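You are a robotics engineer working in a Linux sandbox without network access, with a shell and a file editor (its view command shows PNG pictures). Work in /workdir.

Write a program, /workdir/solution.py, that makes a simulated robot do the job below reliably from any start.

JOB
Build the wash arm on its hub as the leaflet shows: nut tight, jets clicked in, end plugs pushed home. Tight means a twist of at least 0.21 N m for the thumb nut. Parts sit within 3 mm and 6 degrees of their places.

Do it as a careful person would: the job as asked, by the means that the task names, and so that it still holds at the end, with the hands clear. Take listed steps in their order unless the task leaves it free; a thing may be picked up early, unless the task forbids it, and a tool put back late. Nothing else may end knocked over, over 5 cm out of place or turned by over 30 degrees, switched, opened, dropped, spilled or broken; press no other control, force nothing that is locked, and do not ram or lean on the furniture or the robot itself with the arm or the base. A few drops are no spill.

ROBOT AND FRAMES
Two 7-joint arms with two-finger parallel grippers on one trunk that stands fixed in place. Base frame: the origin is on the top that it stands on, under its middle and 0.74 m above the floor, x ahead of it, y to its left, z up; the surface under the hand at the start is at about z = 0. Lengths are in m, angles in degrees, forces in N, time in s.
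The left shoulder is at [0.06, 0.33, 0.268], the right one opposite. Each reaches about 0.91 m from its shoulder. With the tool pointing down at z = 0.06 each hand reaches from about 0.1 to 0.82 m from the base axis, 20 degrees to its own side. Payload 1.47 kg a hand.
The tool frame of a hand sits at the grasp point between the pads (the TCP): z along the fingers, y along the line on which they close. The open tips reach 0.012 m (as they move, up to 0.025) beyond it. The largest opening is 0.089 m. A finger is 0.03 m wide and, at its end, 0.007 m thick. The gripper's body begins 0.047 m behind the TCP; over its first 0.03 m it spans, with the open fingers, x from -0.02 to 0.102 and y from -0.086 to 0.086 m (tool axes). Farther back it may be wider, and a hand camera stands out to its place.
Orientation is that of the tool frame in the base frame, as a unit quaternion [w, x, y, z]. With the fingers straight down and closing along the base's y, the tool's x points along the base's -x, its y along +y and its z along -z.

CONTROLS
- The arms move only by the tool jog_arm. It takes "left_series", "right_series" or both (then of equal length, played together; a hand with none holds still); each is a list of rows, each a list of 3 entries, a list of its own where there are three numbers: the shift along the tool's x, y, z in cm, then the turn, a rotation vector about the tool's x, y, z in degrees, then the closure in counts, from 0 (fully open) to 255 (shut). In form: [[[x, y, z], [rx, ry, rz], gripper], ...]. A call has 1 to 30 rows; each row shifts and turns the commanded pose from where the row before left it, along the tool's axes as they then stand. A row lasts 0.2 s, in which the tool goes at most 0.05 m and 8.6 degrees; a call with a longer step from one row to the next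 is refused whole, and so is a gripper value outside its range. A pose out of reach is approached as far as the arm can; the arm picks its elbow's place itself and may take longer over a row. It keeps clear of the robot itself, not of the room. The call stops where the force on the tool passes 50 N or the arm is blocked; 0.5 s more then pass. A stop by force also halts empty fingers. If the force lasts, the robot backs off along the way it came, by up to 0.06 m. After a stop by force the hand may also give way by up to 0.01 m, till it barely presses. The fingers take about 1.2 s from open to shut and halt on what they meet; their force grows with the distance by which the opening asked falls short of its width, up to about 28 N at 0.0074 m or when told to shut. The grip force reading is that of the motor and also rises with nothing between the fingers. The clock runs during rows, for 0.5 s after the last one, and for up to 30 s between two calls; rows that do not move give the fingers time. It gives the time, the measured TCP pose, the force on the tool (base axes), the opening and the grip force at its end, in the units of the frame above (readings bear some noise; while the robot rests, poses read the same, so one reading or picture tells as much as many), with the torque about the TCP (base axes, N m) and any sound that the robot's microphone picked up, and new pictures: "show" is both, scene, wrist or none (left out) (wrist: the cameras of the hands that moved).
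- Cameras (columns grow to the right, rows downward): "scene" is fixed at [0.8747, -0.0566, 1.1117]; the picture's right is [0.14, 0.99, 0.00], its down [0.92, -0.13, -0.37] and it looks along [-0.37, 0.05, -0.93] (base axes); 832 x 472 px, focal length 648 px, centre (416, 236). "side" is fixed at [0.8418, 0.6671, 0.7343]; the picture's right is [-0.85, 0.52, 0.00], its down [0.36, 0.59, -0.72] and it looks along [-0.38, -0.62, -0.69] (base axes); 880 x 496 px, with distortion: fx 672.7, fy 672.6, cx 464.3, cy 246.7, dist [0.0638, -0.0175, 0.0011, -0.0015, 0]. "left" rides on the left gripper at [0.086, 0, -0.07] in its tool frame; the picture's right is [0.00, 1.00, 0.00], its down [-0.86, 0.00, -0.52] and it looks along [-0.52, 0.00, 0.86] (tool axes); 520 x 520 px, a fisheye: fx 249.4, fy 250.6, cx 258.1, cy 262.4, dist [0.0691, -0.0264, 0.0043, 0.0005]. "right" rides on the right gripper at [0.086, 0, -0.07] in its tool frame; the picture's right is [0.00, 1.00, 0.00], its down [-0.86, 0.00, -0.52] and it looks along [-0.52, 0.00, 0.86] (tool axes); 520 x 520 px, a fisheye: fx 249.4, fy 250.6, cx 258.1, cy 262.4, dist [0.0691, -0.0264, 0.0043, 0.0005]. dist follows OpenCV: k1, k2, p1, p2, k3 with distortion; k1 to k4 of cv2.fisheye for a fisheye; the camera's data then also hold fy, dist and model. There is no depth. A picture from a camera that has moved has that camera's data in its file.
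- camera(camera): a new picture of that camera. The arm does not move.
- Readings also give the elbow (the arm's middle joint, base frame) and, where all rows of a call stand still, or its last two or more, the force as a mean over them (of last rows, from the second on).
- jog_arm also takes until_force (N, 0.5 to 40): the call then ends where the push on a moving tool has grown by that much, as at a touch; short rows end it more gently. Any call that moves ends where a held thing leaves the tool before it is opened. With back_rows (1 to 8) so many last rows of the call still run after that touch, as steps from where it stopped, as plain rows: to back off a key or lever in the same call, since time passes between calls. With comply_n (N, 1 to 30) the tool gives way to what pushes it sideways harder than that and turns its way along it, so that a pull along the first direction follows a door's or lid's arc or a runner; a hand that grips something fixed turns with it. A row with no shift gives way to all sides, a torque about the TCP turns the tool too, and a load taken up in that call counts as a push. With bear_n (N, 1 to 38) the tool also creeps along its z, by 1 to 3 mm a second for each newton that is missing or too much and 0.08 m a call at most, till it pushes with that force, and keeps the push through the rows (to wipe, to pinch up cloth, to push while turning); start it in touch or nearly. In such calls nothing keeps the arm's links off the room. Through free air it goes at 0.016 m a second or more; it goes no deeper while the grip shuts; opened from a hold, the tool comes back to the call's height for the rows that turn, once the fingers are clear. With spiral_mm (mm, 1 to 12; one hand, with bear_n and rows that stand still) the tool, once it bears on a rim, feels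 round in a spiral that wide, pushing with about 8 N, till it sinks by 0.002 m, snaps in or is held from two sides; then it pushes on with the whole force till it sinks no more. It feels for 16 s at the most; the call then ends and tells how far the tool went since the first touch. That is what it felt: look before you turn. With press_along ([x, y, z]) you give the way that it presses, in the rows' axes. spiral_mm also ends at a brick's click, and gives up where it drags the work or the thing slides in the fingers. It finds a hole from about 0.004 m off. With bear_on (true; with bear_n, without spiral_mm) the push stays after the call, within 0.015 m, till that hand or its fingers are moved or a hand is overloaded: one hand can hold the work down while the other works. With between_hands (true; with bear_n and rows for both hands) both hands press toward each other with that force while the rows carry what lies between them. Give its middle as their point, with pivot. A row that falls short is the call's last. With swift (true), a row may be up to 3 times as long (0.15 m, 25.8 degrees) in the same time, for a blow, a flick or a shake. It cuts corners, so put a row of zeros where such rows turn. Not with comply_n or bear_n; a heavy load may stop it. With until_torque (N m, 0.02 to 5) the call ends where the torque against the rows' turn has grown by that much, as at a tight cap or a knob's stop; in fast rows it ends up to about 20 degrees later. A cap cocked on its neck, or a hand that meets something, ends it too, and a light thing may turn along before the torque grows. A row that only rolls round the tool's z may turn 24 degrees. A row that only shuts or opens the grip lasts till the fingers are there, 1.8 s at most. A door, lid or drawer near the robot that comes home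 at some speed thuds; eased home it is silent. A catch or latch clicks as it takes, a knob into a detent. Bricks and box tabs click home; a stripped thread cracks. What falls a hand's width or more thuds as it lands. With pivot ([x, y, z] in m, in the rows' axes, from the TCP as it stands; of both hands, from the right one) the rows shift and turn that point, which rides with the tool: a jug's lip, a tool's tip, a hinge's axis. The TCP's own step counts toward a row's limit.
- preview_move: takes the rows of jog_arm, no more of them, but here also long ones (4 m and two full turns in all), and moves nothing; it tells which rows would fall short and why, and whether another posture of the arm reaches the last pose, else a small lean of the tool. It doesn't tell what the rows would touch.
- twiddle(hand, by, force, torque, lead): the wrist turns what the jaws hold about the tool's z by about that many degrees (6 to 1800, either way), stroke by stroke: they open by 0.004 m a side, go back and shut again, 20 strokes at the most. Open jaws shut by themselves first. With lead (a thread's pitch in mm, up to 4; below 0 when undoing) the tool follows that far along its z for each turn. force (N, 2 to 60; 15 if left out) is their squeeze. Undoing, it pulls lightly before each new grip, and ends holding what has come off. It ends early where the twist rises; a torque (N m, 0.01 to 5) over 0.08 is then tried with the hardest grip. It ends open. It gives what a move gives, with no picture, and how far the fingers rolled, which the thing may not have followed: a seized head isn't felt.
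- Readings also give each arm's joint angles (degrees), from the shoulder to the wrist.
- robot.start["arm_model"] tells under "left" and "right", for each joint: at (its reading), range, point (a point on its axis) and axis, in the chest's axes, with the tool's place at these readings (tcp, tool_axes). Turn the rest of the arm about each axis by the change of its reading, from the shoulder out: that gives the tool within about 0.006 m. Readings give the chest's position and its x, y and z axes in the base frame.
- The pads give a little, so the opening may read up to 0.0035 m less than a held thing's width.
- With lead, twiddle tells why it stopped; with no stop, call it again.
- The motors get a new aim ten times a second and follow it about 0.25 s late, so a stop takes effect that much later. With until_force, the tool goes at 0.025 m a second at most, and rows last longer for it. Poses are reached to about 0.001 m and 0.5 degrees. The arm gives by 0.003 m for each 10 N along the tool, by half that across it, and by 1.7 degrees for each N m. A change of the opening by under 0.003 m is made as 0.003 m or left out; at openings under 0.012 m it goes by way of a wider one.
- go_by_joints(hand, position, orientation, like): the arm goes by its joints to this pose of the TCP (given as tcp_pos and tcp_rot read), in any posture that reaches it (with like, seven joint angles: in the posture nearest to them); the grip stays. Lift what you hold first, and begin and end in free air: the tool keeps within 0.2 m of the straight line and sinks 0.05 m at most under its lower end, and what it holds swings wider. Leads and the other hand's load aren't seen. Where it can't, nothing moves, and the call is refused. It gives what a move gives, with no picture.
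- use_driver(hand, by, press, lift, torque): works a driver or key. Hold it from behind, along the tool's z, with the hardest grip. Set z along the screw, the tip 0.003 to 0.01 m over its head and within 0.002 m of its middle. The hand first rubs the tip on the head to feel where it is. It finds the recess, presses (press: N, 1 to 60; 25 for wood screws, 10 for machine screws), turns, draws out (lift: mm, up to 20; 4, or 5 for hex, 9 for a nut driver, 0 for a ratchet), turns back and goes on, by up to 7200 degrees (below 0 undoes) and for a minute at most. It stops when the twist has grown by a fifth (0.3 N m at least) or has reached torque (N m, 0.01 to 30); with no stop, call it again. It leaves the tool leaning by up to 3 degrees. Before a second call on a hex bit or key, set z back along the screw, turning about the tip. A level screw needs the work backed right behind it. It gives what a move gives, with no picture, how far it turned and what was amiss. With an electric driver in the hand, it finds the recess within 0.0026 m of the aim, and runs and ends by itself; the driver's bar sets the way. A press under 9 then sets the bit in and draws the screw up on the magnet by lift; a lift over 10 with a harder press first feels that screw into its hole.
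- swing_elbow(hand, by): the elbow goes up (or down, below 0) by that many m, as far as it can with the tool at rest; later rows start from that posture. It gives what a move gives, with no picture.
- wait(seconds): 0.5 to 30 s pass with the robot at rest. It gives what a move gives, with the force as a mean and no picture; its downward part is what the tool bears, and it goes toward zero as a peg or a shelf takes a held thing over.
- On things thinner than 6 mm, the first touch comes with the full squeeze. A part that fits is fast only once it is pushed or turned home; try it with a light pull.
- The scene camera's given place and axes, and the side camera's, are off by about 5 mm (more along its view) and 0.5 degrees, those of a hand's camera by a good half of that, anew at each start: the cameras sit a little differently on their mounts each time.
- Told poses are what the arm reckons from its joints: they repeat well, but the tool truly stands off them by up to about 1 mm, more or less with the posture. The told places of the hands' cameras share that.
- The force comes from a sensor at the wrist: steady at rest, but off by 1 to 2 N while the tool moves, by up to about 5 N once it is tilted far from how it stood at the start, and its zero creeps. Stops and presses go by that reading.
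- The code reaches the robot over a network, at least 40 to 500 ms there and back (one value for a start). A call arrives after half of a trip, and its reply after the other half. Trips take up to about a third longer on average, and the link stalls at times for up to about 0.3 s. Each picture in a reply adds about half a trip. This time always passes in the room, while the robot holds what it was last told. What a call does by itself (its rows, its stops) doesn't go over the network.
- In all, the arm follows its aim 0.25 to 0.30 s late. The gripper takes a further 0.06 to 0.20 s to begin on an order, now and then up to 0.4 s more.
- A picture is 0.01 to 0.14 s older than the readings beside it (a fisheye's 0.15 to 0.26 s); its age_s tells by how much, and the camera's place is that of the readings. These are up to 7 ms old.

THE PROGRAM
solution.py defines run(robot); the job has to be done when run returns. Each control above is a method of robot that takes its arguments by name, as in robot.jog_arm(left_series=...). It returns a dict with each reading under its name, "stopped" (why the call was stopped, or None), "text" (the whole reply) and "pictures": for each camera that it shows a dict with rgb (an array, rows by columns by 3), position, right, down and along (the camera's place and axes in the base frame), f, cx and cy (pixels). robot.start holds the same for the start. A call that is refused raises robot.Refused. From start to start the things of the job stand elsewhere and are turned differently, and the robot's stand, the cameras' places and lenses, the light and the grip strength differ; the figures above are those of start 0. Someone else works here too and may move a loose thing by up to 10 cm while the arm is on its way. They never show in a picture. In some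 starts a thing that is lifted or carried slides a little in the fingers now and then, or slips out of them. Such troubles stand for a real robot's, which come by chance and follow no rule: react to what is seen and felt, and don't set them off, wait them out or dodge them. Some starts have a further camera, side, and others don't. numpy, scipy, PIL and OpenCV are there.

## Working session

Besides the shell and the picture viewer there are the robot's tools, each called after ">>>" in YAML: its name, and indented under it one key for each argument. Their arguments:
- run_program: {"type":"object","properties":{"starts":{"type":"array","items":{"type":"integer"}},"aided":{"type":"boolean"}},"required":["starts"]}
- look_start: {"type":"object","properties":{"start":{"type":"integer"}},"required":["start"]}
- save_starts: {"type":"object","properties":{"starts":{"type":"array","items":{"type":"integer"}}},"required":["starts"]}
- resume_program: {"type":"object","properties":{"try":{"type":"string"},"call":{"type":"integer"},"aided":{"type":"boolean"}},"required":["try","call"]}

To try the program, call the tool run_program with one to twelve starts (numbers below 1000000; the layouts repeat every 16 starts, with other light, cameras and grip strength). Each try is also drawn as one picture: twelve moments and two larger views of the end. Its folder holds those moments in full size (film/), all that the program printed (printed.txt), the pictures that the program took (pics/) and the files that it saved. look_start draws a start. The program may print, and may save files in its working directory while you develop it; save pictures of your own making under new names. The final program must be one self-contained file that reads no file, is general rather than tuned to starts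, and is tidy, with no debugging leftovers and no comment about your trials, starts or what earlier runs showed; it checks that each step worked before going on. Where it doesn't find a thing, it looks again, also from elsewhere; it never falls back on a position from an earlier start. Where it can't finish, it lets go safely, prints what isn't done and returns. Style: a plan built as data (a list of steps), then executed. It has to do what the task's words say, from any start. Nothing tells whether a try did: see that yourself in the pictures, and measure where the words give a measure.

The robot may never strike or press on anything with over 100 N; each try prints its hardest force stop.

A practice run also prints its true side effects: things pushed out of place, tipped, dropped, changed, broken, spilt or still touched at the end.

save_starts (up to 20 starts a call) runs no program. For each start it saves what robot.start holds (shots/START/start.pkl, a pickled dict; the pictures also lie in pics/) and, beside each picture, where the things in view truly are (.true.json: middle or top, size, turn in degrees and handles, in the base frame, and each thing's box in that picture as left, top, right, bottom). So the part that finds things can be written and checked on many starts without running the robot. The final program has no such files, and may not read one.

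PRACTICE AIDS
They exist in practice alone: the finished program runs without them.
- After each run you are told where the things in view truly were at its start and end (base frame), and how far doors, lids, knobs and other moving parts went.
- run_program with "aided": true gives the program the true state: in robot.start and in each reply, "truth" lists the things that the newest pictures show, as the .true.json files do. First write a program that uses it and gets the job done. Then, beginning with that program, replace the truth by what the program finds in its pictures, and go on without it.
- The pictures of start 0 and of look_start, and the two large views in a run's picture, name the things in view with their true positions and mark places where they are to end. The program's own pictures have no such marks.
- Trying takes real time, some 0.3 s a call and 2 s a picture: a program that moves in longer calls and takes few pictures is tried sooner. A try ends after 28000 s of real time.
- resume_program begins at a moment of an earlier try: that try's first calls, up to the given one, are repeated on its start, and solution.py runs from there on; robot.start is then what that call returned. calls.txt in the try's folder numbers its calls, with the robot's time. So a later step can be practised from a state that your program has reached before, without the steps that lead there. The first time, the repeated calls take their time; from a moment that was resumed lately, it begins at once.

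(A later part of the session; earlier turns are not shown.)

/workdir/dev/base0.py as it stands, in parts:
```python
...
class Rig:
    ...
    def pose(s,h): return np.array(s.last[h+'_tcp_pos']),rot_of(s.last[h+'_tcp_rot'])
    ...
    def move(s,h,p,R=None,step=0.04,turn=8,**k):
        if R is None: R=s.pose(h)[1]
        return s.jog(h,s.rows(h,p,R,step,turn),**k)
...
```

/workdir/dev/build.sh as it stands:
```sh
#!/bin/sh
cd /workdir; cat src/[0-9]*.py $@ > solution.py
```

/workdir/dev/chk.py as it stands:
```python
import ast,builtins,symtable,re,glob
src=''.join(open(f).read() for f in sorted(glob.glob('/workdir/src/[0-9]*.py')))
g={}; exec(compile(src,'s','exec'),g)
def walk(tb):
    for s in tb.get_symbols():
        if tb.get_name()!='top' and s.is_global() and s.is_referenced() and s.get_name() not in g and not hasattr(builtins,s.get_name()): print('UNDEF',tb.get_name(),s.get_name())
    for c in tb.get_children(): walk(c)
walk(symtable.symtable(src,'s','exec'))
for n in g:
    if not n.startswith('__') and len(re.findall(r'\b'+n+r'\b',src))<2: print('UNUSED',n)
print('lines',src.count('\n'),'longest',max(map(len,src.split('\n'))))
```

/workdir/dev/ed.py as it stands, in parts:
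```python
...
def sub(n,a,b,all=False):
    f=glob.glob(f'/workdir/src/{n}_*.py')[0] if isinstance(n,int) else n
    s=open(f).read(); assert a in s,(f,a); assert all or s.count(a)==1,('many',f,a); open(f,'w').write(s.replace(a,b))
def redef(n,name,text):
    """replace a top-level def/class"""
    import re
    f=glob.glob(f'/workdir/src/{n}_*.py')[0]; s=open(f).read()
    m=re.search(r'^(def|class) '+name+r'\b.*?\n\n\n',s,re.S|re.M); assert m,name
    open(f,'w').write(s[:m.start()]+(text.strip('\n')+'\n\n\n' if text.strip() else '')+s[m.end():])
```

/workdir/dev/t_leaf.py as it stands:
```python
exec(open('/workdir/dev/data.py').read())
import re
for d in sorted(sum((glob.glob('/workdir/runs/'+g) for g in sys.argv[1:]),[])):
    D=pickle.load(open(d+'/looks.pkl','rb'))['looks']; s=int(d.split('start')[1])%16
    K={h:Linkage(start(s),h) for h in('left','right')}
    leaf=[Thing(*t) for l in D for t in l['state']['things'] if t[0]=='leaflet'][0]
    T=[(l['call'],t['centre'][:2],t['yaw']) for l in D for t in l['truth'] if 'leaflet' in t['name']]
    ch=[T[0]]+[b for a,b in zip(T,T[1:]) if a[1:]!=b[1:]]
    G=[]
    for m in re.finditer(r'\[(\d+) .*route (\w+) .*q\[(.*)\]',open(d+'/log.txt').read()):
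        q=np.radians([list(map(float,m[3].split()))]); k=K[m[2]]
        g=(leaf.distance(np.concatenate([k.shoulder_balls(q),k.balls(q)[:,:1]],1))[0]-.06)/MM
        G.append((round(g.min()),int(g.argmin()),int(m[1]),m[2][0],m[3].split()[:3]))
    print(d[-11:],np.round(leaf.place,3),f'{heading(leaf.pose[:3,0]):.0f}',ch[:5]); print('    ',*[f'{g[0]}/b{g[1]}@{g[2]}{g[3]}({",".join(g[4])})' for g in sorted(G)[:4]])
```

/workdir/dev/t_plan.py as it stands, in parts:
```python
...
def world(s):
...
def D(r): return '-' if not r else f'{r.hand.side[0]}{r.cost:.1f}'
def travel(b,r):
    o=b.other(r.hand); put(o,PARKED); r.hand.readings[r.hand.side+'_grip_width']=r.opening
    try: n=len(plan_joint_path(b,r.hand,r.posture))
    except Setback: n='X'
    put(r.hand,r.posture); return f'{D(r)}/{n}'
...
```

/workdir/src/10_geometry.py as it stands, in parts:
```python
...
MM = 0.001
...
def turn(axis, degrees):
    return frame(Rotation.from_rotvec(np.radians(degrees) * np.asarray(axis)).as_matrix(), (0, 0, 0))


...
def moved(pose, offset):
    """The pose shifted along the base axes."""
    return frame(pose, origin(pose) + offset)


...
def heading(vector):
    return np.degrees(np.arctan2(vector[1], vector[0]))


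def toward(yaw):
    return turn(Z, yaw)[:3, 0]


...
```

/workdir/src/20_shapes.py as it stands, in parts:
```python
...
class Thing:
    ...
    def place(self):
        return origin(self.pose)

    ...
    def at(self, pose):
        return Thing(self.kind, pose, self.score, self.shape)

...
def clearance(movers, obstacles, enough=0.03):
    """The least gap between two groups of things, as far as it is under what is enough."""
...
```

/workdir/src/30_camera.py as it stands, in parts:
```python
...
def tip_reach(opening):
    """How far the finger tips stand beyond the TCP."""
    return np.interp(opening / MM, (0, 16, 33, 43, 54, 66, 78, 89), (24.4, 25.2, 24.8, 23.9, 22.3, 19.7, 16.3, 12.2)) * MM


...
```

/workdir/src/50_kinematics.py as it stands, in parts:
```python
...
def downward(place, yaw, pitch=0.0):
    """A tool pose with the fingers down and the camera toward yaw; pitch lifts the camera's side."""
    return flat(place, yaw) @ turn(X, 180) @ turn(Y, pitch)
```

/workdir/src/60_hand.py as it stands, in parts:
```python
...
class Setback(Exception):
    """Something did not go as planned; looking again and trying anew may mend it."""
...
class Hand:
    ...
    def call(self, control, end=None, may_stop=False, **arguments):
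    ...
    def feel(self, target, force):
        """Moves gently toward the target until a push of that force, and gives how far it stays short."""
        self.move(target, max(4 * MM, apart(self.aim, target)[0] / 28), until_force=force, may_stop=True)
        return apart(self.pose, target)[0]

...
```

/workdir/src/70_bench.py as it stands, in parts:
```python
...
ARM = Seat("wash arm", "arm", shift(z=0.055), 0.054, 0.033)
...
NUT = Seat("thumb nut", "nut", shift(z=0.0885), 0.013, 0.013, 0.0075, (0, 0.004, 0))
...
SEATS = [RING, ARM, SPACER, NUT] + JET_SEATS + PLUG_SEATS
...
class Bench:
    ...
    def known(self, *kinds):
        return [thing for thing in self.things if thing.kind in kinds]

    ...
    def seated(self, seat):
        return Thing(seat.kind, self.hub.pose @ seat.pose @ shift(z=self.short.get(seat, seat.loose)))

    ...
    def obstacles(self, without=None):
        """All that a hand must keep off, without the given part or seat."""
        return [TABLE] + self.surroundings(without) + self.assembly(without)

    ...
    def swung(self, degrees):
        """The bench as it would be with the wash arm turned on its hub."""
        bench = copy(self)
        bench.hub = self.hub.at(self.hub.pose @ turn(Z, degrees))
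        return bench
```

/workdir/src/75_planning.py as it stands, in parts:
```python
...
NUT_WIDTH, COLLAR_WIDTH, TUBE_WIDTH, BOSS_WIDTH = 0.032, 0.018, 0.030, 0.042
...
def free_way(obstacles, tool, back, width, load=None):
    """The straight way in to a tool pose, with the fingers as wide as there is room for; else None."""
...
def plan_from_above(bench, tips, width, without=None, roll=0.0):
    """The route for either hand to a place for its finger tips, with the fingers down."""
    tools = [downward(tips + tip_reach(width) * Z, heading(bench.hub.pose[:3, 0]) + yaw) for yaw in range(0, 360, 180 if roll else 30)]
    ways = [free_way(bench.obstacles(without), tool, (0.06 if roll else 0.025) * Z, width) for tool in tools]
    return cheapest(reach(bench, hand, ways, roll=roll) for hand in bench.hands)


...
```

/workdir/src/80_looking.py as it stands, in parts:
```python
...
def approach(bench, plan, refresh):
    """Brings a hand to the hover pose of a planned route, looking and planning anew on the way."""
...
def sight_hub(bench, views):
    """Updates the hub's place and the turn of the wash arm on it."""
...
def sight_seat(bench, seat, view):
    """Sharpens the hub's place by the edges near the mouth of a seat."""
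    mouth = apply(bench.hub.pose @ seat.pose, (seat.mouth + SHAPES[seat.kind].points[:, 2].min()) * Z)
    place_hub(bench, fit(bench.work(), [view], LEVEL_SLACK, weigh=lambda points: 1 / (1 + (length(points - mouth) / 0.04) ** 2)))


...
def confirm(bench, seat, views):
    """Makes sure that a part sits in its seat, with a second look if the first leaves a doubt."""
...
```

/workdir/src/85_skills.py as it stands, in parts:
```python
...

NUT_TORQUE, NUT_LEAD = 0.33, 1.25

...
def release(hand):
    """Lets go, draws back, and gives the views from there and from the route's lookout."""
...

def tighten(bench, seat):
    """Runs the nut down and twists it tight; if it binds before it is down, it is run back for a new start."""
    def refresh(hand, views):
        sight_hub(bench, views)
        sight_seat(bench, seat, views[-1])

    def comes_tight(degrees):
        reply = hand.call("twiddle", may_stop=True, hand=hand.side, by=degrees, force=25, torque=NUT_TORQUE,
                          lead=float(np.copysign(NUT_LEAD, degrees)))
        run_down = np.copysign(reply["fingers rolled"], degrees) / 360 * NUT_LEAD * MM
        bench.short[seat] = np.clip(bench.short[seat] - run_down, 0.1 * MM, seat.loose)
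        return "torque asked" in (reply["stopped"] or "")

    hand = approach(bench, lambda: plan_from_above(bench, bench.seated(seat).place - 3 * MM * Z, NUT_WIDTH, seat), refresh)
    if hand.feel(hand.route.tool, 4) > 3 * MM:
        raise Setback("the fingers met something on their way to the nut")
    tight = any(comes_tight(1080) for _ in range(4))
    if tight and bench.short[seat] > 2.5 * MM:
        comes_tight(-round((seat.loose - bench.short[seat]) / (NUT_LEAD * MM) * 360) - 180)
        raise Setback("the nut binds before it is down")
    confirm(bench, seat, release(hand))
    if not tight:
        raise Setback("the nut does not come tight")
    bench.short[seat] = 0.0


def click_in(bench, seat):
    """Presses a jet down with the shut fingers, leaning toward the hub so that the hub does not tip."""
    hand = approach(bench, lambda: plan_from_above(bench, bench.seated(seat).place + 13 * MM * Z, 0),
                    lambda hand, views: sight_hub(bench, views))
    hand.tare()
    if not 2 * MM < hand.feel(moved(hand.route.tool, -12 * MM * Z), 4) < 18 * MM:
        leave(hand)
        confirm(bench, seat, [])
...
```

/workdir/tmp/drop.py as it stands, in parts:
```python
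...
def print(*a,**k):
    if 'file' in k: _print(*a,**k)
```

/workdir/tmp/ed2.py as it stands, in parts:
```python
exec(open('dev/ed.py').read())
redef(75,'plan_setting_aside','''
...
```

```bash
cd /workdir && python3 - <<'E'
exec(open('dev/ed.py').read())
sub('75','''    tools = [downward(tips + tip_reach(width) * Z, heading(bench.hub.pose[:3, 0]) + yaw) for yaw in range(0, 360, 180 if roll else 30)]
    ways = [free_way(bench.obstacles(without), tool, (0.06 if roll else 0.025) * Z, width) for tool in tools]
''','''    step, back = (180, 0.06) if without is ARM else (30, 0.025)
    tools = [downward(tips + tip_reach(width) * Z, heading(bench.hub.pose[:3, 0]) + yaw) for yaw in range(0, 360, step)]
    ways = [free_way(bench.obstacles(without), tool, back * Z, width) for tool in tools]
''')
sub('85','NUT_TORQUE, NUT_LEAD = 0.33, 1.25','NUT_TORQUE, NUT_LEAD, NUT_STROKE = 0.33, 1.25, 150')
redef('85','tighten','''def tighten(bench, seat):
    """Runs the nut down and twists it tight; if it binds before it is down, it is run back for a new start.

    Each stroke begins at the same turn of the wrist, since the elbow swings wide near the end of the wrist's travel.
    """
    def plan():
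        return plan_from_above(bench, bench.seated(seat).place - 3 * MM * Z, NUT_WIDTH, seat, NUT_STROKE)

    def refresh(hand, views):
        sight_hub(bench, views)
        sight_seat(bench, seat, views[-1])

    def stroke(way):
        """Turns the nut on or back by one stroke, and gives why that ended early, if it did."""
        start = hand.route.tool @ turn(Z, NUT_STROKE * (way < 0))
        hand.move(moved(start, (hand.pose[2, 3] - start[2, 3]) * Z))
        reply = hand.call("twiddle", may_stop=True, hand=hand.side, by=way * NUT_STROKE, force=25, torque=NUT_TORQUE, lead=way * NUT_LEAD)
        run_down = way * abs(reply["fingers rolled"]) / 360 * NUT_LEAD * MM
        bench.short[seat] = np.clip(bench.short[seat] - run_down, 0.1 * MM, seat.loose)
        return reply["stopped"]

    hand = approach(bench, plan, refresh)
    if hand.feel(hand.route.tool, 4) > 3 * MM:
        raise Setback("the fingers met something on their way to the nut")
    tight = "torque asked" in next(filter(None, (stroke(1) for _ in range(24))), "")
    if tight and bench.short[seat] > 2.5 * MM:
        any(stroke(-1) for _ in range(int((seat.loose - bench.short[seat]) / (NUT_LEAD * MM) * 360 / NUT_STROKE) + 2))
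        raise Setback("the nut binds before it is down")
    confirm(bench, seat, release(hand))
    if not tight:
        raise Setback("the nut does not come tight")
    bench.short[seat] = 0.0
''')
E
cat dev/ed.py; python3 dev/chk.py; sed -n 1,40p dev/t_plan.py | cut -c1-220
```

```text
import glob
def sub(n,a,b,all=False):
    f=glob.glob(f'/workdir/src/{n}_*.py')[0] if isinstance(n,int) else n
    s=open(f).read(); assert a in s,(f,a); assert all or s.count(a)==1,('many',f,a); open(f,'w').write(s.replace(a,b))
def redef(n,name,text):
    """replace a top-level def/class"""
    import re
    f=glob.glob(f'/workdir/src/{n}_*.py')[0]; s=open(f).read()
    m=re.search(r'^(def|class) '+name+r'\b.*?\n\n\n',s,re.S|re.M); assert m,name
    open(f,'w').write(s[:m.start()]+(text.strip('\n')+'\n\n\n' if text.strip() else '')+s[m.end():])
lines 2398 longest 144
exec(open('/workdir/dev/data.py').read())
class R: pass
def world(s):
    f=f'/workdir/tmp/world{s}.pkl'
    r=R(); r.start=start(s); b=Bench(r)
    if not os.path.exists(f):
        T=truths(alltruth(s),['board','hub','rest','tray','leaflet','arm'])
        if not any(t.kind=='leaflet' for t in T): T+=truths([dict(name='wash arm leaflet',centre=[.097,-.661,.133],yaw=77,tilt=0)])
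        bd=[t for t in T if t.kind=='board'][0]; V=[view(s,n) for n in('sv0','sv1')]
        T+=find_parts(Counter(x.kind for x in SEATS),bd.place,.26,V,T)
        pickle.dump([(t.kind,t.pose,t.score) for t in T],open(f,'wb'))
    T=[Thing(*t) for t in pickle.load(open(f,'rb'))]
    b.hub=[t.at(flat(t.place)) for t in T if t.kind=='hub'][0]; b.things=[t for t in T if t.kind!='hub']
    for h in b.hands: put(h,PARKED)
    return b
def put(h,q): h.readings[h.side+'_joint angles']=np.degrees(q)
def D(r): return '-' if not r else f'{r.hand.side[0]}{r.cost:.1f}'
def travel(b,r):
    o=b.other(r.hand); put(o,PARKED); r.hand.readings[r.hand.side+'_grip_width']=r.opening
    try: n=len(plan_joint_path(b,r.hand,r.posture))
    except Setback: n='X'
    put(r.hand,r.posture); return f'{D(r)}/{n}'
def swing(b,feas):
    works=lru_cache(None)(lambda d: bool(feas(b.swung(d))))
    for m,d in product((10,0),sorted(range(-170,171,10),key=abs)[1:]):
        if all(works(d+e) for e in(0,-m,m)) and plan_swing(b,d):
            b.hub=b.swung(d).hub; print(f'SW{d}{"" if m else "!"}',end=' '); return True
def shove(b,s):
    rng=np.random.default_rng(s)
    while s>15:
        h=b.hub.at(moved(b.hub.pose,rng.uniform(.07,.1)*toward(rng.uniform(0,360))))
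        if clearance([h],b.things)>.002: b.hub=h; print('hub',(h.place[:2]/MM).round(),end=' '); return
if __name__=='__main__':
  for s in eval(sys.argv[1]):
    b=world(s%16); t0=time.time(); shove(b,s); print(s,dict(b.missing()) or '',end=' ')
    for seat in SEATS:
        parts=sorted(b.known(seat.kind),key=lambda p:-tilt(tidied(p))); print('|',seat.kind[:3],end=' ')
        t1=time.time()
        for care in (1,1,1,.6,.6,0,0):
            if not parts: breakTraceback (most recent call last):
  File "<stdin>", line 2, in <module>
  File "<string>", line 4, in sub
FileNotFoundError: [Errno 2] No such file or directory: '75'
```

```bash
cd /workdir && python3 - <<'E'
exec(open('dev/ed.py').read())
sub(75,'''    tools = [downward(tips + tip_reach(width) * Z, heading(bench.hub.pose[:3, 0]) + yaw) for yaw in range(0, 360, 180 if roll else 30)]
    ways = [free_way(bench.obstacles(without), tool, (0.06 if roll else 0.025) * Z, width) for tool in tools]
''','''    step, back = (180, 0.06) if without is ARM else (30, 0.025)
    tools = [downward(tips + tip_reach(width) * Z, heading(bench.hub.pose[:3, 0]) + yaw) for yaw in range(0, 360, step)]
    ways = [free_way(bench.obstacles(without), tool, back * Z, width) for tool in tools]
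''')
sub(85,'NUT_TORQUE, NUT_LEAD = 0.33, 1.25','NUT_TORQUE, NUT_LEAD, NUT_STROKE = 0.33, 1.25, 150')
redef(85,'tighten','''def tighten(bench, seat):
    """Runs the nut down and twists it tight; if it binds before it is down, it is run back for a new start.

    Each stroke begins at the same turn of the wrist, since the elbow swings wide near the end of the wrist's travel.
    """
    def plan():
        return plan_from_above(bench, bench.seated(seat).place - 3 * MM * Z, NUT_WIDTH, seat, NUT_STROKE)

    def refresh(hand, views):
        sight_hub(bench, views)
        sight_seat(bench, seat, views[-1])

    def stroke(way):
        """Turns the nut on or back by one stroke, and gives why that ended early, if it did."""
        start = hand.route.tool @ turn(Z, NUT_STROKE * (way < 0))
        hand.move(moved(start, (hand.pose[2, 3] - start[2, 3]) * Z))
        reply = hand.call("twiddle", may_stop=True, hand=hand.side, by=way * NUT_STROKE, force=25, torque=NUT_TORQUE, lead=way * NUT_LEAD)
        run_down = way * abs(reply.get("fingers rolled", 0)) / 360 * NUT_LEAD * MM
        bench.short[seat] = np.clip(bench.short[seat] - run_down, 0.1 * MM, seat.loose)
        return reply["stopped"]

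    hand = approach(bench, plan, refresh)
    if hand.feel(hand.route.tool, 4) > 3 * MM:
        raise Setback("the fingers met something on their way to the nut")
    tight = "torque asked" in next(filter(None, (stroke(1) for _ in range(24))), "")
    if tight and bench.short[seat] > 2.5 * MM:
        any(stroke(-1) for _ in range(int((seat.loose - bench.short[seat]) / (NUT_LEAD * MM) * 360 / NUT_STROKE) + 2))
        raise Setback("the nut binds before it is down")
    confirm(bench, seat, release(hand))
    if not tight:
        raise Setback("the nut does not come tight")
    bench.short[seat] = 0.0
''')
E
python3 dev/chk.py
cat > dev/t_nut.py <<'E'
src=open('/workdir/dev/t_plan.py').read().split("def travel")[0]; exec(src)
rng=np.random.default_rng(0)
for s in list(range(16))*int(sys.argv[1]):
    b=world(s); t0=time.time()
    for e in SEATS[:4]:
        k=b.known(e.kind)
        if k: b.things.remove(k[0])
        b.short[e]=e.loose
    if len(sys.argv)>2:
        h=b.hub.at(moved(b.hub.pose,rng.uniform(.05,.1)*toward(rng.uniform(0,360))))
        if clearance([h],b.things)>.002: b.hub=h
    b.hub=b.swung(rng.uniform(0,360)).hub
    r=plan_from_above(b,b.seated(NUT).place-3*MM*Z,NUT_WIDTH,NUT,NUT_STROKE)
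    r0=plan_from_above(b,b.seated(NUT).place-3*MM*Z,NUT_WIDTH,NUT)
    print(s,(b.hub.place[:2]/MM).round(),D(r0),D(r),r and np.degrees(r.posture).round().astype(int),r and np.degrees(r.end_posture).round().astype(int),f'{time.time()-t0:.0f}s',flush=True)
E
export OMP_NUM_THREADS=1 OPENBLAS_NUM_THREADS=1; head -5 dev/data.py | cut -c1-200; python3 dev/t_nut.py 1
```

```text
lines 2407 longest 144
import glob,os,pickle,sys,time,json
for _f in sorted(glob.glob('/workdir/src/[0-9]*.py')): exec(compile(open(_f).read(),_f,'exec'))
np.set_printoptions(precision=1,suppress=True,linewidth=170)
def rundir(s): return glob.glob(f'/workdir/runs/00[89]_start{s}')[0]
def raw(s,n): return pickle.load(open(f'{rundir(s)}/shot_{n}.pkl','rb'))
0 [425. -94.] l0.4 r0.5 [ 26   3   0 119   0  58 -84] [ 33   3   0 134   0  44  74] 3s
1 [515. -67.] r0.4 r0.5 [  7  19  18 100  -7  63 -69] [ 31  18  -1 113   0  49  83] 3s
2 [ 539. -129.] r0.4 r0.5 [ 21   1  -4 121   0  57 -87] [ 43  18 -22 114   9  49  62] 3s
3 [ 442. -502.] r0.4 r0.5 [-25 -21  -2 144  -1  57 -63] [-24   0   0 137   0  43  90] 2s
4 [535.  21.] l0.4 r0.5 [ 22  14  11 106  -3  61 -78] [ 49  30 -15  95   9  55  68] 2s
5 [451. -71.] l0.4 r0.5 [ 18   5   7 117  -1  58 -63] [ 34   8  -1 126   0  45  95] 3s
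6 [454.  -7.] l0.4 r0.5 [ 18  14  15 106  -4  61 -64] [ 40  15  -1 117   0  48  91] 3s
7 [462.  73.] r0.4 l0.5 [ 47 -10 -12 133  -2  56  59] [ 32  10   0 124   0  46 -95] 3s
8 [493. -96.] l0.4 r0.5 [ 10  14  13 106  -4  61 -81] [ 29  12  -1 121   0  47  73] 3s
9 [496. -73.] l0.4 r0.5 [ 10  15  15 105  -4  61 -70] [ 31  15  -1 118   0  48  84] 3s
10 [ 484. -496.] r0.4 r0.5 [-33   7   5 115  -1  58 -82] [-21   6   0 129   0  45  75] 2s
11 [ 433. -567.] r0.4 r0.5 [-42   2   1 121   0  57 -72] [-32   4   0 132   0  44  87] 2s
12 [432. -50.] l0.4 r0.5 [ 23   6   7 116  -1  58 -69] [ 37   8   0 127   0  45  88] 4s
13 [ 418. -581.] r0.4 r0.5 [-43   4   1 119   0  58 -84] [-35   3   0 133   0  44  73] 2s
14 [425. -48.] l0.4 r0.5 [ 25   8   6 114  -1  59 -81] [ 38   7   0 128   0  45  75] 3s
15 [ 403. -489.] r0.5 r0.6 [-18 -11 -16 135  -4  56 -65] [-25  -7   0 145   0  42  92] 2s
```

```bash
cd /workdir && cat tmp/opt.py; sh dev/build.sh dev/log.py tmp/opt.py
```

```text
_G.limit=8000
```

>>> run_program:
  starts: [3015,3014,3023,3019,3008,3021]
  aided: true

```text
start 3015: the program ran to its end; ended at 2043 s after 762 calls; force stops 0; side effects: none; picture: runs/044_start3015/film.png
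truly, at the start (base frame, m): wash arm hub middle [0.462, 0.073, 0.047], turned -141.0 degrees; bearing ring middle [0.46, 0.275, 0.023], turned 90.0 degrees; wash arm middle [0.406, -0.283, 0.026], turned 116.0 degrees; end plug middle [0.4, 0.295, 0.029], turned -90.0 degrees; end plug middle [0.4, 0.365, 0.029], turned 90.0 degrees; brass spacer middle [0.603, 0.359, 0.014], turned 141.0 degrees; blue jet middle [0.511, 0.229, 0.008], turned 143.0 degrees; blue jet middle [0.515, 0.33, 0.021], turned 90.0 degrees; red jet middle [0.563, 0.236, 0.008], turned -4.0 degrees; blue jet middle [0.368, 0.427, 0.008], turned 73.0 degrees; blue jet middle [0.612, 0.425, 0.008], turned 6.0 degrees; red jet middle [0.515, 0.28, 0.021], turned 90.0 degrees; thumb nut middle [0.481, 0.458, 0.009], turned -131.0 degrees; yellow drying board middle [0.476, -0.269, 0.008], turned 99.0 degrees; green drying board middle [0.48, 0.33, 0.013], turned 90.0 degrees; glass holder middle [0.26, 0.597, 0.035], turned 90.0 degrees
truly, at the end (base frame, m): wash arm hub middle [0.467, 0.069, 0.047], turned -141.0 degrees; bearing ring middle [0.467, 0.069, 0.035], turned 90.0 degrees; wash arm middle [0.467, 0.069, 0.055], turned 143.0 degrees; end plug middle [0.335, 0.168, 0.055], turned 143.0 degrees; end plug middle [0.599, -0.03, 0.055], turned -37.0 degrees; brass spacer middle [0.468, 0.069, 0.076], turned 128.0 degrees; blue jet middle [0.396, 0.122, 0.069], turned -114.0 degrees; blue jet middle [0.429, 0.098, 0.069], turned 74.0 degrees; red jet middle [0.363, 0.147, 0.069], turned -115.0 degrees; blue jet middle [0.538, 0.016, 0.069], turned 76.0 degrees; blue jet middle [0.506, 0.04, 0.069], turned 75.0 degrees; red jet middle [0.571, -0.009, 0.069], turned 67.0 degrees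; thumb nut middle [0.467, 0.069, 0.088], turned -147.0 degrees
Could not fit the brass spacer: the spacer slipped out of the fingers.
Could not fit the outer jet on the second side: the red jet slipped out of the fingers.
Could not fit the first end plug: no hand can get there.
Could not look the wash arm over: an end plug still stands out.
The wash arm is built.
calls 762 clock 2043 cpu 513 real 3208

start 3014: the program ran to its end; ended at 1345 s after 522 calls; force stops 0; side effects: none; picture: runs/044_start3014/film.png
truly, at the start (base frame, m): wash arm hub middle [0.454, -0.007, 0.047], turned 95.0 degrees; bearing ring middle [0.444, 0.258, 0.023], turned 100.0 degrees; wash arm middle [0.457, -0.294, 0.026], turned -116.0 degrees; end plug middle [0.386, 0.238, 0.029], turned -59.0 degrees; end plug middle [0.355, 0.385, 0.029], turned -25.0 degrees; brass spacer middle [0.374, 0.311, 0.022], turned -143.0 degrees; blue jet middle [0.538, 0.331, 0.021], turned 100.0 degrees; blue jet middle [0.489, 0.322, 0.021], turned 100.0 degrees; red jet middle [0.547, 0.281, 0.021], turned 100.0 degrees; blue jet middle [0.48, 0.371, 0.021], turned 100.0 degrees; blue jet middle [0.53, 0.38, 0.021], turned 100.0 degrees; red jet middle [0.498, 0.273, 0.021], turned 100.0 degrees; thumb nut middle [0.529, 0.428, 0.012], turned -8.0 degrees; yellow drying board middle [0.481, -0.263, 0.008], turned 75.0 degrees; green drying board middle [0.455, 0.316, 0.013], turned 100.0 degrees; wash arm leaflet middle [0.165, 0.018, 0.133], turned 90.0 degrees
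truly, at the end (base frame, m): wash arm hub middle [0.457, -0.005, 0.047], turned 95.0 degrees; bearing ring middle [0.457, -0.005, 0.035], turned 101.0 degrees; wash arm middle [0.457, -0.005, 0.055], turned -133.0 degrees; end plug middle [0.344, -0.125, 0.055], turned -133.0 degrees; end plug middle [0.57, 0.116, 0.055], turned 47.0 degrees; brass spacer middle [0.457, -0.005, 0.076], turned -128.0 degrees; blue jet middle [0.396, -0.07, 0.069], turned -7.0 degrees; blue jet middle [0.518, 0.06, 0.069], turned 150.0 degrees; red jet middle [0.368, -0.1, 0.069], turned 144.0 degrees; blue jet middle [0.424, -0.04, 0.069], turned 158.0 degrees; blue jet middle [0.49, 0.03, 0.069], turned 2.0 degrees; red jet middle [0.546, 0.09, 0.069], turned 165.0 degrees; thumb nut middle [0.457, -0.005, 0.088], turned -131.0 degrees
The wash arm is built.
calls 522 clock 1345 cpu 329 real 2187

start 3023: the program ran to its end; ended at 2097 s after 741 calls; force stops 0; side effects: none; picture: runs/044_start3023/film.png
truly, at the start (base frame, m): wash arm hub middle [0.403, -0.489, 0.047], turned -143.0 degrees; bearing ring middle [0.562, -0.277, 0.013], turned 89.0 degrees; wash arm middle [0.481, -0.78, 0.025], turned -132.0 degrees; end plug middle [0.359, -0.291, 0.029], turned 85.0 degrees; end plug middle [0.344, -0.173, 0.029], turned 178.0 degrees; brass spacer middle [0.54, -0.23, 0.022], turned 89.0 degrees; blue jet middle [0.3, -0.225, 0.008], turned -19.0 degrees; blue jet middle [0.393, -0.118, 0.008], turned 0.0 degrees; red jet middle [0.515, -0.27, 0.021], turned 90.0 degrees; blue jet middle [0.465, -0.17, 0.021], turned 90.0 degrees; blue jet middle [0.515, -0.17, 0.021], turned 90.0 degrees; red jet middle [0.509, -0.322, 0.008], turned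 26.0 degrees; thumb nut middle [0.328, -0.122, 0.013], turned -176.0 degrees; blue saucer middle [0.33, 0.05, 0.018], turned 90.0 degrees; green drying board middle [0.43, -0.22, 0.013], turned 90.0 degrees; glass holder middle [0.21, 0.047, 0.035], turned 90.0 degrees
truly, at the end (base frame, m): wash arm hub middle [0.403, -0.489, 0.047], turned -143.0 degrees; bearing ring middle [0.403, -0.489, 0.035], turned 2.0 degrees; wash arm middle [0.403, -0.489, 0.055], turned -75.0 degrees; end plug middle [0.359, -0.33, 0.055], turned 105.0 degrees; end plug middle [0.447, -0.648, 0.055], turned -75.0 degrees; brass spacer middle [0.402, -0.489, 0.076], turned 58.0 degrees; blue jet middle [0.427, -0.575, 0.069], turned -27.0 degrees; blue jet middle [0.379, -0.404, 0.069], turned -20.0 degrees; red jet middle [0.438, -0.615, 0.069], turned 30.0 degrees; blue jet middle [0.416, -0.536, 0.069], turned 17.0 degrees; blue jet middle [0.39, -0.443, 0.069], turned 32.0 degrees; red jet middle [0.368, -0.364, 0.069], turned -19.0 degrees; thumb nut middle [0.403, -0.489, 0.088], turned -147.0 degrees
Could not fit the second end plug: no hand can get there.
Could not fit the second end plug: no hand can get there.
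Could not fit the second end plug: no hand can get there.
The wash arm is built.
calls 741 clock 2097 cpu 393 real 3198

start 3019: the program ran to its end; ended at 2435 s after 751 calls; force stops 0; side effects: none; picture: runs/044_start3019/film.png
truly, at the start (base frame, m): wash arm hub middle [0.433, -0.567, 0.047], turned 88.0 degrees; bearing ring middle [0.4, -0.285, 0.023], turned 105.0 degrees; wash arm middle [0.455, -0.861, 0.026], turned 96.0 degrees; end plug middle [0.353, -0.345, 0.02], turned -52.0 degrees; end plug middle [0.302, -0.227, 0.029], turned -126.0 degrees; brass spacer middle [0.386, -0.232, 0.022], turned 105.0 degrees; blue jet middle [0.56, -0.247, 0.008], turned 98.0 degrees; blue jet middle [0.44, -0.218, 0.021], turned 105.0 degrees; red jet middle [0.56, -0.287, 0.008], turned 79.0 degrees; blue jet middle [0.427, -0.17, 0.021], turned 105.0 degrees; blue jet middle [0.452, -0.114, 0.008], turned 90.0 degrees; red jet middle [0.452, -0.267, 0.021], turned 105.0 degrees; thumb nut middle [0.373, -0.179, 0.027], turned 105.0 degrees; blue saucer middle [0.33, 0.05, 0.018], turned 90.0 degrees; red napkin middle [0.482, 0.227, 0.028], its own corners [[0.503, 0.197, 0.001], [0.484, 0.351, 0.001], [0.386, 0.163, 0.027], [0.468, 0.078, 0.009]], 21% lying open; wash arm leaflet middle [0.095, -0.614, 0.133], turned 94.0 degrees
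truly, at the end (base frame, m): wash arm hub middle [0.432, -0.566, 0.047], turned 87.0 degrees; bearing ring middle [0.432, -0.566, 0.035], turned 101.0 degrees; wash arm middle [0.431, -0.565, 0.055], turned -77.0 degrees; end plug middle [0.469, -0.726, 0.055], turned -77.0 degrees; end plug middle [0.394, -0.405, 0.055], turned 103.0 degrees; brass spacer middle [0.432, -0.566, 0.076], turned 107.0 degrees; blue jet middle [0.421, -0.519, 0.069], turned 0.0 degrees; blue jet middle [0.442, -0.612, 0.069], turned 100.0 degrees; red jet middle [0.461, -0.692, 0.069], turned 31.0 degrees; blue jet middle [0.411, -0.479, 0.069], turned -151.0 degrees; blue jet middle [0.451, -0.652, 0.069], turned 11.0 degrees; red jet middle [0.402, -0.439, 0.069], turned 112.0 degrees; thumb nut middle [0.432, -0.566, 0.088], turned -35.0 degrees
The wash arm is built.
calls 751 clock 2434 cpu 920 real 3702

start 3008: the program ran to its end; ended at 1379 s after 566 calls; force stops 0; side effects: none; picture: runs/044_start3008/film.png
truly, at the start (base frame, m): wash arm hub middle [0.425, -0.094, 0.047], turned 121.0 degrees; bearing ring middle [0.461, 0.228, 0.023], turned -36.0 degrees; wash arm middle [0.529, -0.385, 0.025], turned 52.0 degrees; end plug middle [0.4, 0.195, 0.029], turned -90.0 degrees; end plug middle [0.4, 0.265, 0.029], turned 90.0 degrees; brass spacer middle [0.586, 0.138, 0.014], turned -51.0 degrees; blue jet middle [0.565, 0.23, 0.021], turned 90.0 degrees; blue jet middle [0.434, 0.133, 0.008], turned -117.0 degrees; red jet middle [0.565, 0.18, 0.021], turned 90.0 degrees; blue jet middle [0.568, 0.329, 0.008], turned 121.0 degrees; blue jet middle [0.611, 0.298, 0.008], turned -80.0 degrees; red jet middle [0.515, 0.18, 0.021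], turned 90.0 degrees; thumb nut middle [0.46, 0.285, 0.027], turned 90.0 degrees; green drying board middle [0.48, 0.23, 0.013], turned 90.0 degrees; blue saucer middle [0.38, 0.5, 0.018], turned 90.0 degrees; glass holder middle [0.26, 0.497, 0.035], turned 90.0 degrees
truly, at the end (base frame, m): wash arm hub middle [0.424, -0.094, 0.047], turned 121.0 degrees; bearing ring middle [0.424, -0.094, 0.035], turned -35.0 degrees; wash arm middle [0.424, -0.094, 0.055], turned 67.0 degrees; end plug middle [0.36, -0.246, 0.055], turned -113.0 degrees; end plug middle [0.488, 0.058, 0.055], turned 67.0 degrees; brass spacer middle [0.424, -0.095, 0.076], turned 51.0 degrees; blue jet middle [0.406, -0.139, 0.069], turned 4.0 degrees; blue jet middle [0.459, -0.012, 0.069], turned 88.0 degrees; red jet middle [0.475, 0.026, 0.069], turned 159.0 degrees; blue jet middle [0.443, -0.05, 0.069], turned 112.0 degrees; blue jet middle [0.39, -0.176, 0.069], turned -77.0 degrees; red jet middle [0.374, -0.214, 0.069], turned -27.0 degrees; thumb nut middle [0.424, -0.094, 0.088], turned 116.0 degrees
The wash arm is built.
calls 566 clock 1379 cpu 286 real 2130

start 3021: the program ran to its end; ended at 1587 s after 576 calls; force stops 0; side effects: none; picture: runs/044_start3021/film.png
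truly, at the start (base frame, m): wash arm hub middle [0.418, -0.581, 0.047], turned -123.0 degrees; bearing ring middle [0.525, -0.227, 0.023], turned 176.0 degrees; wash arm middle [0.418, -0.865, 0.025], turned 36.0 degrees; end plug middle [0.35, -0.255, 0.029], turned -90.0 degrees; end plug middle [0.35, -0.185, 0.029], turned 90.0 degrees; brass spacer middle [0.41, -0.22, 0.022], turned 90.0 degrees; blue jet middle [0.506, -0.316, 0.008], turned -148.0 degrees; blue jet middle [0.368, -0.319, 0.008], turned 158.0 degrees; red jet middle [0.515, -0.27, 0.021], turned 90.0 degrees; blue jet middle [0.465, -0.17, 0.021], turned 90.0 degrees; blue jet middle [0.515, -0.17, 0.021], turned 90.0 degrees; red jet middle [0.465, -0.27, 0.021], turned 90.0 degrees; thumb nut middle [0.41, -0.165, 0.027], turned 90.0 degrees; blue saucer middle [0.33, 0.05, 0.018], turned 90.0 degrees; red napkin middle [0.482, 0.227, 0.028], its own corners [[0.503, 0.197, 0.001], [0.484, 0.351, 0.001], [0.386, 0.163, 0.027], [0.468, 0.078, 0.009]], 21% lying open; green drying board middle [0.43, -0.22, 0.013], turned 90.0 degrees
truly, at the end (base frame, m): wash arm hub middle [0.418, -0.579, 0.047], turned -123.0 degrees; bearing ring middle [0.417, -0.58, 0.035], turned 179.0 degrees; wash arm middle [0.417, -0.579, 0.055], turned 97.0 degrees; end plug middle [0.396, -0.416, 0.055], turned 97.0 degrees; end plug middle [0.439, -0.743, 0.055], turned -83.0 degrees; brass spacer middle [0.417, -0.58, 0.076], turned 87.0 degrees; blue jet middle [0.429, -0.668, 0.069], turned 115.0 degrees; blue jet middle [0.406, -0.491, 0.069], turned 152.0 degrees; red jet middle [0.434, -0.708, 0.069], turned -175.0 degrees; blue jet middle [0.411, -0.532, 0.069], turned -171.0 degrees; blue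 jet middle [0.424, -0.627, 0.069], turned 66.0 degrees; red jet middle [0.401, -0.45, 0.069], turned -156.0 degrees; thumb nut middle [0.418, -0.579, 0.088], turned -55.0 degrees
The wash arm is built.
calls 576 clock 1587 cpu 366 real 2401
```

```bash
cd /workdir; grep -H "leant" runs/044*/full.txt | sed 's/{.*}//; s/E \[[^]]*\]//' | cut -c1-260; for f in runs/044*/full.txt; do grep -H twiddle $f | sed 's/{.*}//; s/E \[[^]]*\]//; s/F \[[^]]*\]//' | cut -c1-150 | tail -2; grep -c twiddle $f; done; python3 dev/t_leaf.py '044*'
```

```text
runs/044_start3008/full.txt:176 l twiddle  [423.8 -94.5 111.1]  0.0  q [ 24  27  29 104 -17  52 -50] fingers rolled: 150.0 | strokes: 2
runs/044_start3008/full.txt:178 l twiddle  [423.7 -94.3 110.1]  0.0  q [ 34  25  17 105 -10  52  15] fingers rolled: 62.0 | strokes: 3 | stopped: the 
15
runs/044_start3014/full.txt:156 l twiddle  [453.8  -7.2 110.4]  0.0  q [ 12  20  30 115 -14  48 -80] fingers rolled: 150.0 | strokes: 2
runs/044_start3014/full.txt:158 l twiddle  [454.   -6.6 109.6]  0.0  q [ 21  19  21 115  -9  48 -18] fingers rolled: 69.0 | strokes: 3 | stopped: the 
15
runs/044_start3015/full.txt:205 r twiddle  [462.8  72.1 111.5]  0.0  q [ 45  26   0 102   0  51 105] fingers rolled: 150.0 | strokes: 2
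runs/044_start3015/full.txt:207 r twiddle  [462.9  72.3 111.4]  0.0  q [ 35  26  11 102  -6  52  40] fingers rolled: 63.0 | strokes: 3 | stopped: the 
15
runs/044_start3019/full.txt:166 r twiddle  [ 433.1 -566.6  110.3]  0.0  q [-13   5 -20 132   2  43  86] fingers rolled: 150.0 | strokes: 2
runs/044_start3019/full.txt:168 r twiddle  [ 433.4 -567.4  109.9]  0.0  q [-16   5 -17 132   2  43  24] fingers rolled: 69.0 | strokes: 3 | stopped: t
15
runs/044_start3021/full.txt:149 r twiddle  [ 417.8 -580.4  110.8]  0.0  q [-15   4 -20 134   2  43  85] fingers rolled: 150.0 | strokes: 2
runs/044_start3021/full.txt:151 r twiddle  [ 417.3 -580.7  110.1]  0.0  q [-16   4 -19 134   2  42  41] fingers rolled: 82.0 | strokes: 3 | stopped: t
15
runs/044_start3023/full.txt:155 r twiddle  [ 402.7 -489.5  110.3]  0.0  q [-20  -7  -5 146  -1  41 106] fingers rolled: 150.0 | strokes: 2
runs/044_start3023/full.txt:157 r twiddle  [ 403.1 -489.2  110.2]  0.0  q [-17  -6  -8 146  -2  41  55] fingers rolled: 83.0 | strokes: 3 | stopped: t
15
4_start3008 [ 0.2 -0.   0.1] 6 [(10, [0.181, -0.032], 96.0)]
     25/b0@531r(-3,-28,-8) 27/b0@47r(-1,11,-13) 32/b0@500r(3,-27,-11) 32/b0@510r(3,-26,-11)
4_start3014 [0.2 0.  0.1] 1 [(3, [0.165, 0.018], 90.0)]
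     8/b0@68l(9,-15,-15) 12/b0@94l(12,-30,-3) 13/b0@97l(13,-32,-17) 22/b0@391l(20,-9,-30)
4_start3015 [0.2 0.  0.1] -1 [(10, [0.159, 0.016], 89.0)]
     10/b0@267l(11,-24,-43) 12/b0@272l(12,-16,-40) 12/b0@592l(12,-28,-32) 13/b0@572l(13,-22,-34)
4_start3019 [ 0.1 -0.6  0.1] 4 [(2, [0.095, -0.614], 94.0)]
     56/b2@449r(40,-53,-38) 58/b4@252r(-72,59,2) 59/b4@322r(-75,56,2) 71/b1@179r(-66,56,1)
4_start3021 [ 0.1 -0.6  0.1] 9 [(3, [0.105, -0.634], 99.0)]
     84/b0@278r(56,31,-48) 100/b0@48r(-63,30,1) 100/b0@231r(37,53,-37) 102/b0@222r(34,37,-70)
4_start3023 [ 0.2 -0.6  0.1] -3 [(3, [0.154, -0.641], 87.0)]
     54/b4@625r(80,-62,-88) 75/b3@509r(-39,37,2) 75/b3@520r(-39,37,2) 81/b0@674r(-50,-2,9)
```

```bash
cd /workdir && awk '/STEP fit the second end plug/{p=1} /STEP push both/{p=0} p' runs/044_start3023/log.txt | grep -v "  push \| hub \|\* jog" | cut -c1-190 | head -90
```

```text
[534 1514s c276 r2225] STEP fit the second end plug
[534 1514s c280 r2229]   route left [ 358.8 -260.7   70. ] z[-0.  0. -1.] cam-90 w75 o89 cost0.3 q[ 65  28   0  92   0  60 -25]
[541 1534s c282 r2248]    part plug [ 358.6 -290.9   28.1] t90 h83.8 s1.18 ERR[-0.4  0.1 -0.9] (t0 y85.0)
[541 1534s c285 r2252]   > swing_until
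[541 1534s c289 r2256]   route right [ 405.1 -488.8   73. ] z[-0. -0. -1.] cam-66 w42 o56 cost0.5 q[-20 -14   6 139   2  55  51]
[551 1568s c291 r2284]    feel 4 short 0.8 F[-0.3  0.   0.4]
[555 1576s c294 r2301]   route left [ 361.1 -268.1   43.9] z[ 0. -0. -1.] cam-96 w29 o43 cost1.5 q[ 65  30   0  91   0  59 -31]
[562 1596s c294 r2317]    part plug [ 358.3 -290.9   28.1] t90 h83.8 s1.15 ERR[-0.7  0.1 -0.9] (t0 y85.0)
[563 1599s c297 r2323]    part plug [ 358.7 -290.8   28.2] t90 h83.8 s1.16 ERR[-0.3  0.2 -0.8] (t0 y85.0)
[565 1606s c298 r2329]    feel 4 short 0.1 F[-0.7 -0.1  0.4]
[567 1610s c298 r2333]    took w30.0 (plan 28.5) load [23.  0. 16.] ax[-100.    -0.3   -0.1]
[567 1610s c298 r2334]   route left [ 354.8 -304.    71. ] z[-0. -0. -1.] cam-75 w29 o43 cost0.6 q[ 60  35  -1  82   1  63 -17]
[568 1613s c299 r2337]   route right [ 441.2 -633.9   70.9] z[-0. -0. -1.] cam-75 w30 o44 cost0.9 q[-33   6   3 120   0  54  45]
[575 1632s c301 r2365]    feel 4 short 0.4 F[0.1 0.  0.2]
[576 1634s c301 r2369]   route left [ 354.  -304.2   71. ] z[-0. -0. -1.] cam-75 w29 o43 cost-1.5 q[ 60  35  -1  82   1  62 -16]
[577 1636s c302 r2374]    load [23.  -0.  14.4] ax[-99.9   0.    4.1] plug [ 386.4 -231.1  127.2] t93 h105.0 s0.47 ERR[-0.6 -0.1  1.2] (t0 y105.0)
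[578 1639s c302 r2385]    load [23.   0.  14.3] ax[-99.6   0.    8.9] plug [ 351.1 -292.2   54.7] t93 h104.6 s0.51 ERR[ 0.1 -0.2  0.7] (t2 y105.0)
[579 1642s c302 r2392] SETBACK no hand can get there < start_on < approach < seat_part < fit_part < carry_out < attempt < run < run
[579 1642s c302 r2392]   > let_go
[581 1645s c303 r2399]   > lay_down
[581 1645s c303 r2399]   route left [ 361.2 -268.    44. ] z[ 0. -0. -1.] cam-96 w29 o43 cost-1.8 q[ 58  43  -1  71   0  67 -39]
[586 1659s c304 r2419]    feel 3 short 3.3 F[-0.3 -0.5  1.3]
[590 1666s c306 r2429]    part plug [ 358.5 -291.    28.6] t90 h82.9 s1.15 ERR[-0.5 -0.  -0.4] (t0 y84.0)
[590 1666s c306 r2429] STEP fit the second end plug
[590 1666s c310 r2433]   route left [ 361.4 -268.2   44.4] z[ 0. -0. -1.] cam-97 w29 o43 cost0.8 q[ 58  43  -1  70   0  67 -40]
[591 1674s c310 r2440]    part plug [ 359.  -290.8   28.5] t90 h82.9 s1.06 ERR[-0.   0.2 -0.5] (t0 y84.0)
[592 1678s c313 r2446]    part plug [ 358.9 -290.9   28.5] t90 h82.9 s1.19 ERR[-0.1  0.1 -0.5] (t0 y84.0)
[594 1685s c314 r2452]    feel 4 short 0.9 F[-0.9 -0.3  0.7]
[596 1690s c314 r2457]    took w30.0 (plan 28.5) load [23.8  0.  16.1] ax[-100.    -0.1    0. ]
[596 1690s c315 r2458]   route left [ 354.1 -303.    71.1] z[ 0.  0. -1.] cam-75 w29 o43 cost0.5 q[ 60  35  -1  83   1  62 -16]
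[597 1692s c315 r2461]   route right [ 432.4 -594.4   70.9] z[-0. -0. -1.] cam-75 w30 o44 cost1.1 q[-35 -11  -1 140   0  51  39]
[603 1709s c318 r2482]    feel 4 short 0.5 F[-0.4  0.2  0.1]
[604 1711s c318 r2485]   route left [ 353.8 -303.2   71.1] z[ 0.  0. -1.] cam-75 w29 o43 cost-1.5 q[ 60  35  -1  83   1  62 -16]
[605 1713s c319 r2490]    load [23.8 -0.1 14.9] ax[-99.9   0.    3.2] plug [ 386.3 -230.9  126.7] t92 h104.9 s0.47 ERR[0.3 0.1 0.7] (t0 y105.0)
[606 1716s c319 r2499]    load [23.8 -0.1 14.5] ax[-99.7   0.    7.5] plug [ 351.4 -291.5   54.9] t93 h104.5 s0.48 ERR[0.4 0.5 0.9] (t2 y105.0)
[607 1718s c319 r2506] SETBACK no hand can get there < start_on < approach < seat_part < fit_part < carry_out < attempt < run < run
[607 1718s c319 r2506]   > let_go
[609 1722s c320 r2513]   > lay_down
[609 1722s c320 r2513]   route left [465.4 -88.9  27.6] z[ 0. -0. -1.] cam0 w29 o43 cost0.3 q[ 48  14  -2 115   1  52  46]
[614 1737s c320 r2531]    feel 3 short 2.2 F[-0.5 -0.5  1.3]
[618 1745s c322 r2541]    part plug [488.9 -88.7  12.2] t94 h179.8 s1.17 ERR[-0.1  0.3  1.2] (t0 y-180.0)
[618 1745s c322 r2541] STEP fit the second end plug
[618 1745s c326 r2544]   route left [465.9 -88.7  28. ] z[ 0.  0. -1.] cam-0 w29 o43 cost0.8 q[ 48  14  -2 115   1  51  45]
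[619 1752s c326 r2550]    part plug [489.2 -88.5  12.2] t94 h179.8 s1.30 ERR[0.2 0.5 1.2] (t0 y-180.0)
[620 1756s c329 r2556]    part plug [489.3 -88.7  12.1] t94 h179.8 s1.19 ERR[0.3 0.3 1.1] (t0 y-180.0)
[622 1764s c330 r2563]    feel 4 short 0.9 F[-0.7 -0.3  0.7]
[624 1768s c330 r2567]    took w30.0 (plan 28.5) load [23.6  0.  16. ] ax[-100.     0.2   -0. ]
[624 1768s c331 r2568]   route left [ 353.9 -302.9   71. ] z[-0. -0. -1.] cam-75 w29 o43 cost0.7 q[68 31  0 89  0 60 -7]
[625 1771s c332 r2574]   route right [ 432.  -594.2   70.9] z[ 0.  0. -1.] cam105 w30 o44 cost1.3 q[  80  -62  -88  105  -62   85 -101]
[631 1790s c334 r2600]    feel 4 short 1.1 F[-0.1  0.1  0.5]
[632 1791s c334 r2604]   route left [ 352.6 -304.8   71. ] z[-0. -0. -1.] cam-75 w29 o43 cost-1.5 q[68 31  0 89  0 60 -7]
[633 1793s c336 r2611]    load [23.6 -0.1 15.7] ax[-99.3   0.   11.9] plug [ 288.7 -257.9  126.1] t97 h105.2 s0.46 ERR[-0.3  0.1  1.1] (t0 y106.0)
[633 1793s c336 r2611] SETBACK no hand can get there < start_on < approach < seat_part < fit_part < carry_out < attempt < run < run
[633 1793s c336 r2611]   > let_go
[635 1799s c337 r2623]   > lay_down
[635 1799s c337 r2623]   route left [442.5 -75.1  29.6] z[ 0. -0. -1.] cam0 w29 o43 cost0.3 q[ 49   9  -2 121   0  50  47]
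[640 1812s c337 r2639]    feel 3 short 1.4 F[-0.2 -0.2  2.7]
[644 1820s c339 r2648]    part plug [466.4 -75.2  12.3] t97 h179.9 s1.22 ERR[ 0.4 -0.2  1.3] (t0 y-180.0)
[644 1820s c339 r2648] STEP fit the second end plug
[648 1828s c356 r2672]   > find_work
[649 1828s c361 r2690]   route right [ 367.4 -482.7  200. ] z[ 0. -0. -1.] cam0 w75 o89 cost0.5 q[-30 -30  -7 136  -3  74 -35]
[654 1862s c364 r2704]   route left [ 366.5 -182.5  110. ] z[-0.  0. -1.] cam-90 w75 o89 cost0.4 q[ 60  13   1 107   0  60 -29]
[662 1885s c365 r2721]   route left [ 486.5 -182.8  110. ] z[-0.  0. -1.] cam-90 w75 o89 cost0.2 q[ 51  26   0  88   0  66 -39]
[665 1892s c370 r2731]    leaflet [ 176.8 -638.3  136. ] t60 h-3.0 s1.05
[665 1892s c370 r2731]    tray [227.7  62.3   0. ] t0 h-0.3 s1.24 ERR[-7.3 12.3 -5. ] (t0 y90.0)
[665 1892s c370 r2731]    board [ 429.8 -219.7   -0. ] t0 h0.1 s2.40 ERR[-0.2  0.3] (t0 y90.0)
[665 1892s c370 r2731]    rest [ 453.4 -823.9   -0. ] t0 h1.6 s2.46
[665 1892s c370 r2731]    plug [465.6 -74.6  10.6] t90 h-179.1 s1.25 ERR[-0.4  0.4 -0.4] (t0 y-180.0)
[665 1892s c374 r2735]   route left [442.6 -75.   26.4] z[-0.  0. -1.] cam1 w29 o43 cost1.0 q[ 49   9  -2 121   0  50  48]
[668 1908s c374 r2746]    part plug [465.7 -74.8  10.7] t90 h-179.1 s1.29 ERR[-0.3  0.2 -0.3] (t0 y-180.0)
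[669 1912s c377 r2752]    part plug [465.7 -74.8  10.7] t90 h-179.1 s1.25 ERR[-0.3  0.2 -0.3] (t0 y-180.0)
[671 1919s c378 r2758]    feel 4 short 0.6 F[-0.4 -0.2  0.9]
[673 1923s c378 r2763]    took w30.0 (plan 28.5) load [23.1  0.  15.9] ax[-100.    -0.4   -0. ]
[673 1923s c379 r2764]   route left [ 354.  -304.3   70.9] z[ 0.  0. -1.] cam-75 w29 o43 cost0.7 q[68 31  0 89  0 60 -6]
[674 1926s c380 r2769]   route right [ 420.  -552.2   69.9] z[-0.1  0.3 -0.9] cam-75 w30 o44 cost1.4 q[-50  -2   9 129  12  70  28]
[681 1946s c382 r2798]    feel 4 short 1.3 F[0.4 0.8 1. ]
[682 1947s c382 r2802]   route left [ 354.  -303.8   70.9] z[ 0.  0. -1.] cam-75 w29 o43 cost-1.5 q[68 31  0 89  0 60 -7]
[683 1949s c384 r2809]    load [23.1  0.  16.1] ax[-100.     0.    -0.4] plug [ 290.1 -256.3  125.3] t90 h105.0 s0.43 ERR[ 0.1  0.7 -0.7] (t0 y104.0)
[684 1953s c384 r2824]    load [23.1  0.  16.4] ax[-100.     0.    -0.6] plug [ 351.3 -291.5   54.4] t90 h104.5 s0.42 ERR[ 0.3  1.5 -0.6] (t0 y104.0)
[689 1977s c385 r2912]    inserted short 20.4
[695 1989s c385 r2947]    sits second end plug True plug [ 355.5 -310.2   55. ] t90 h104.8 s0.00 ERR[-0.5 -0.2  0. ] (t1 y104.0) 0.45 short 20.1
```

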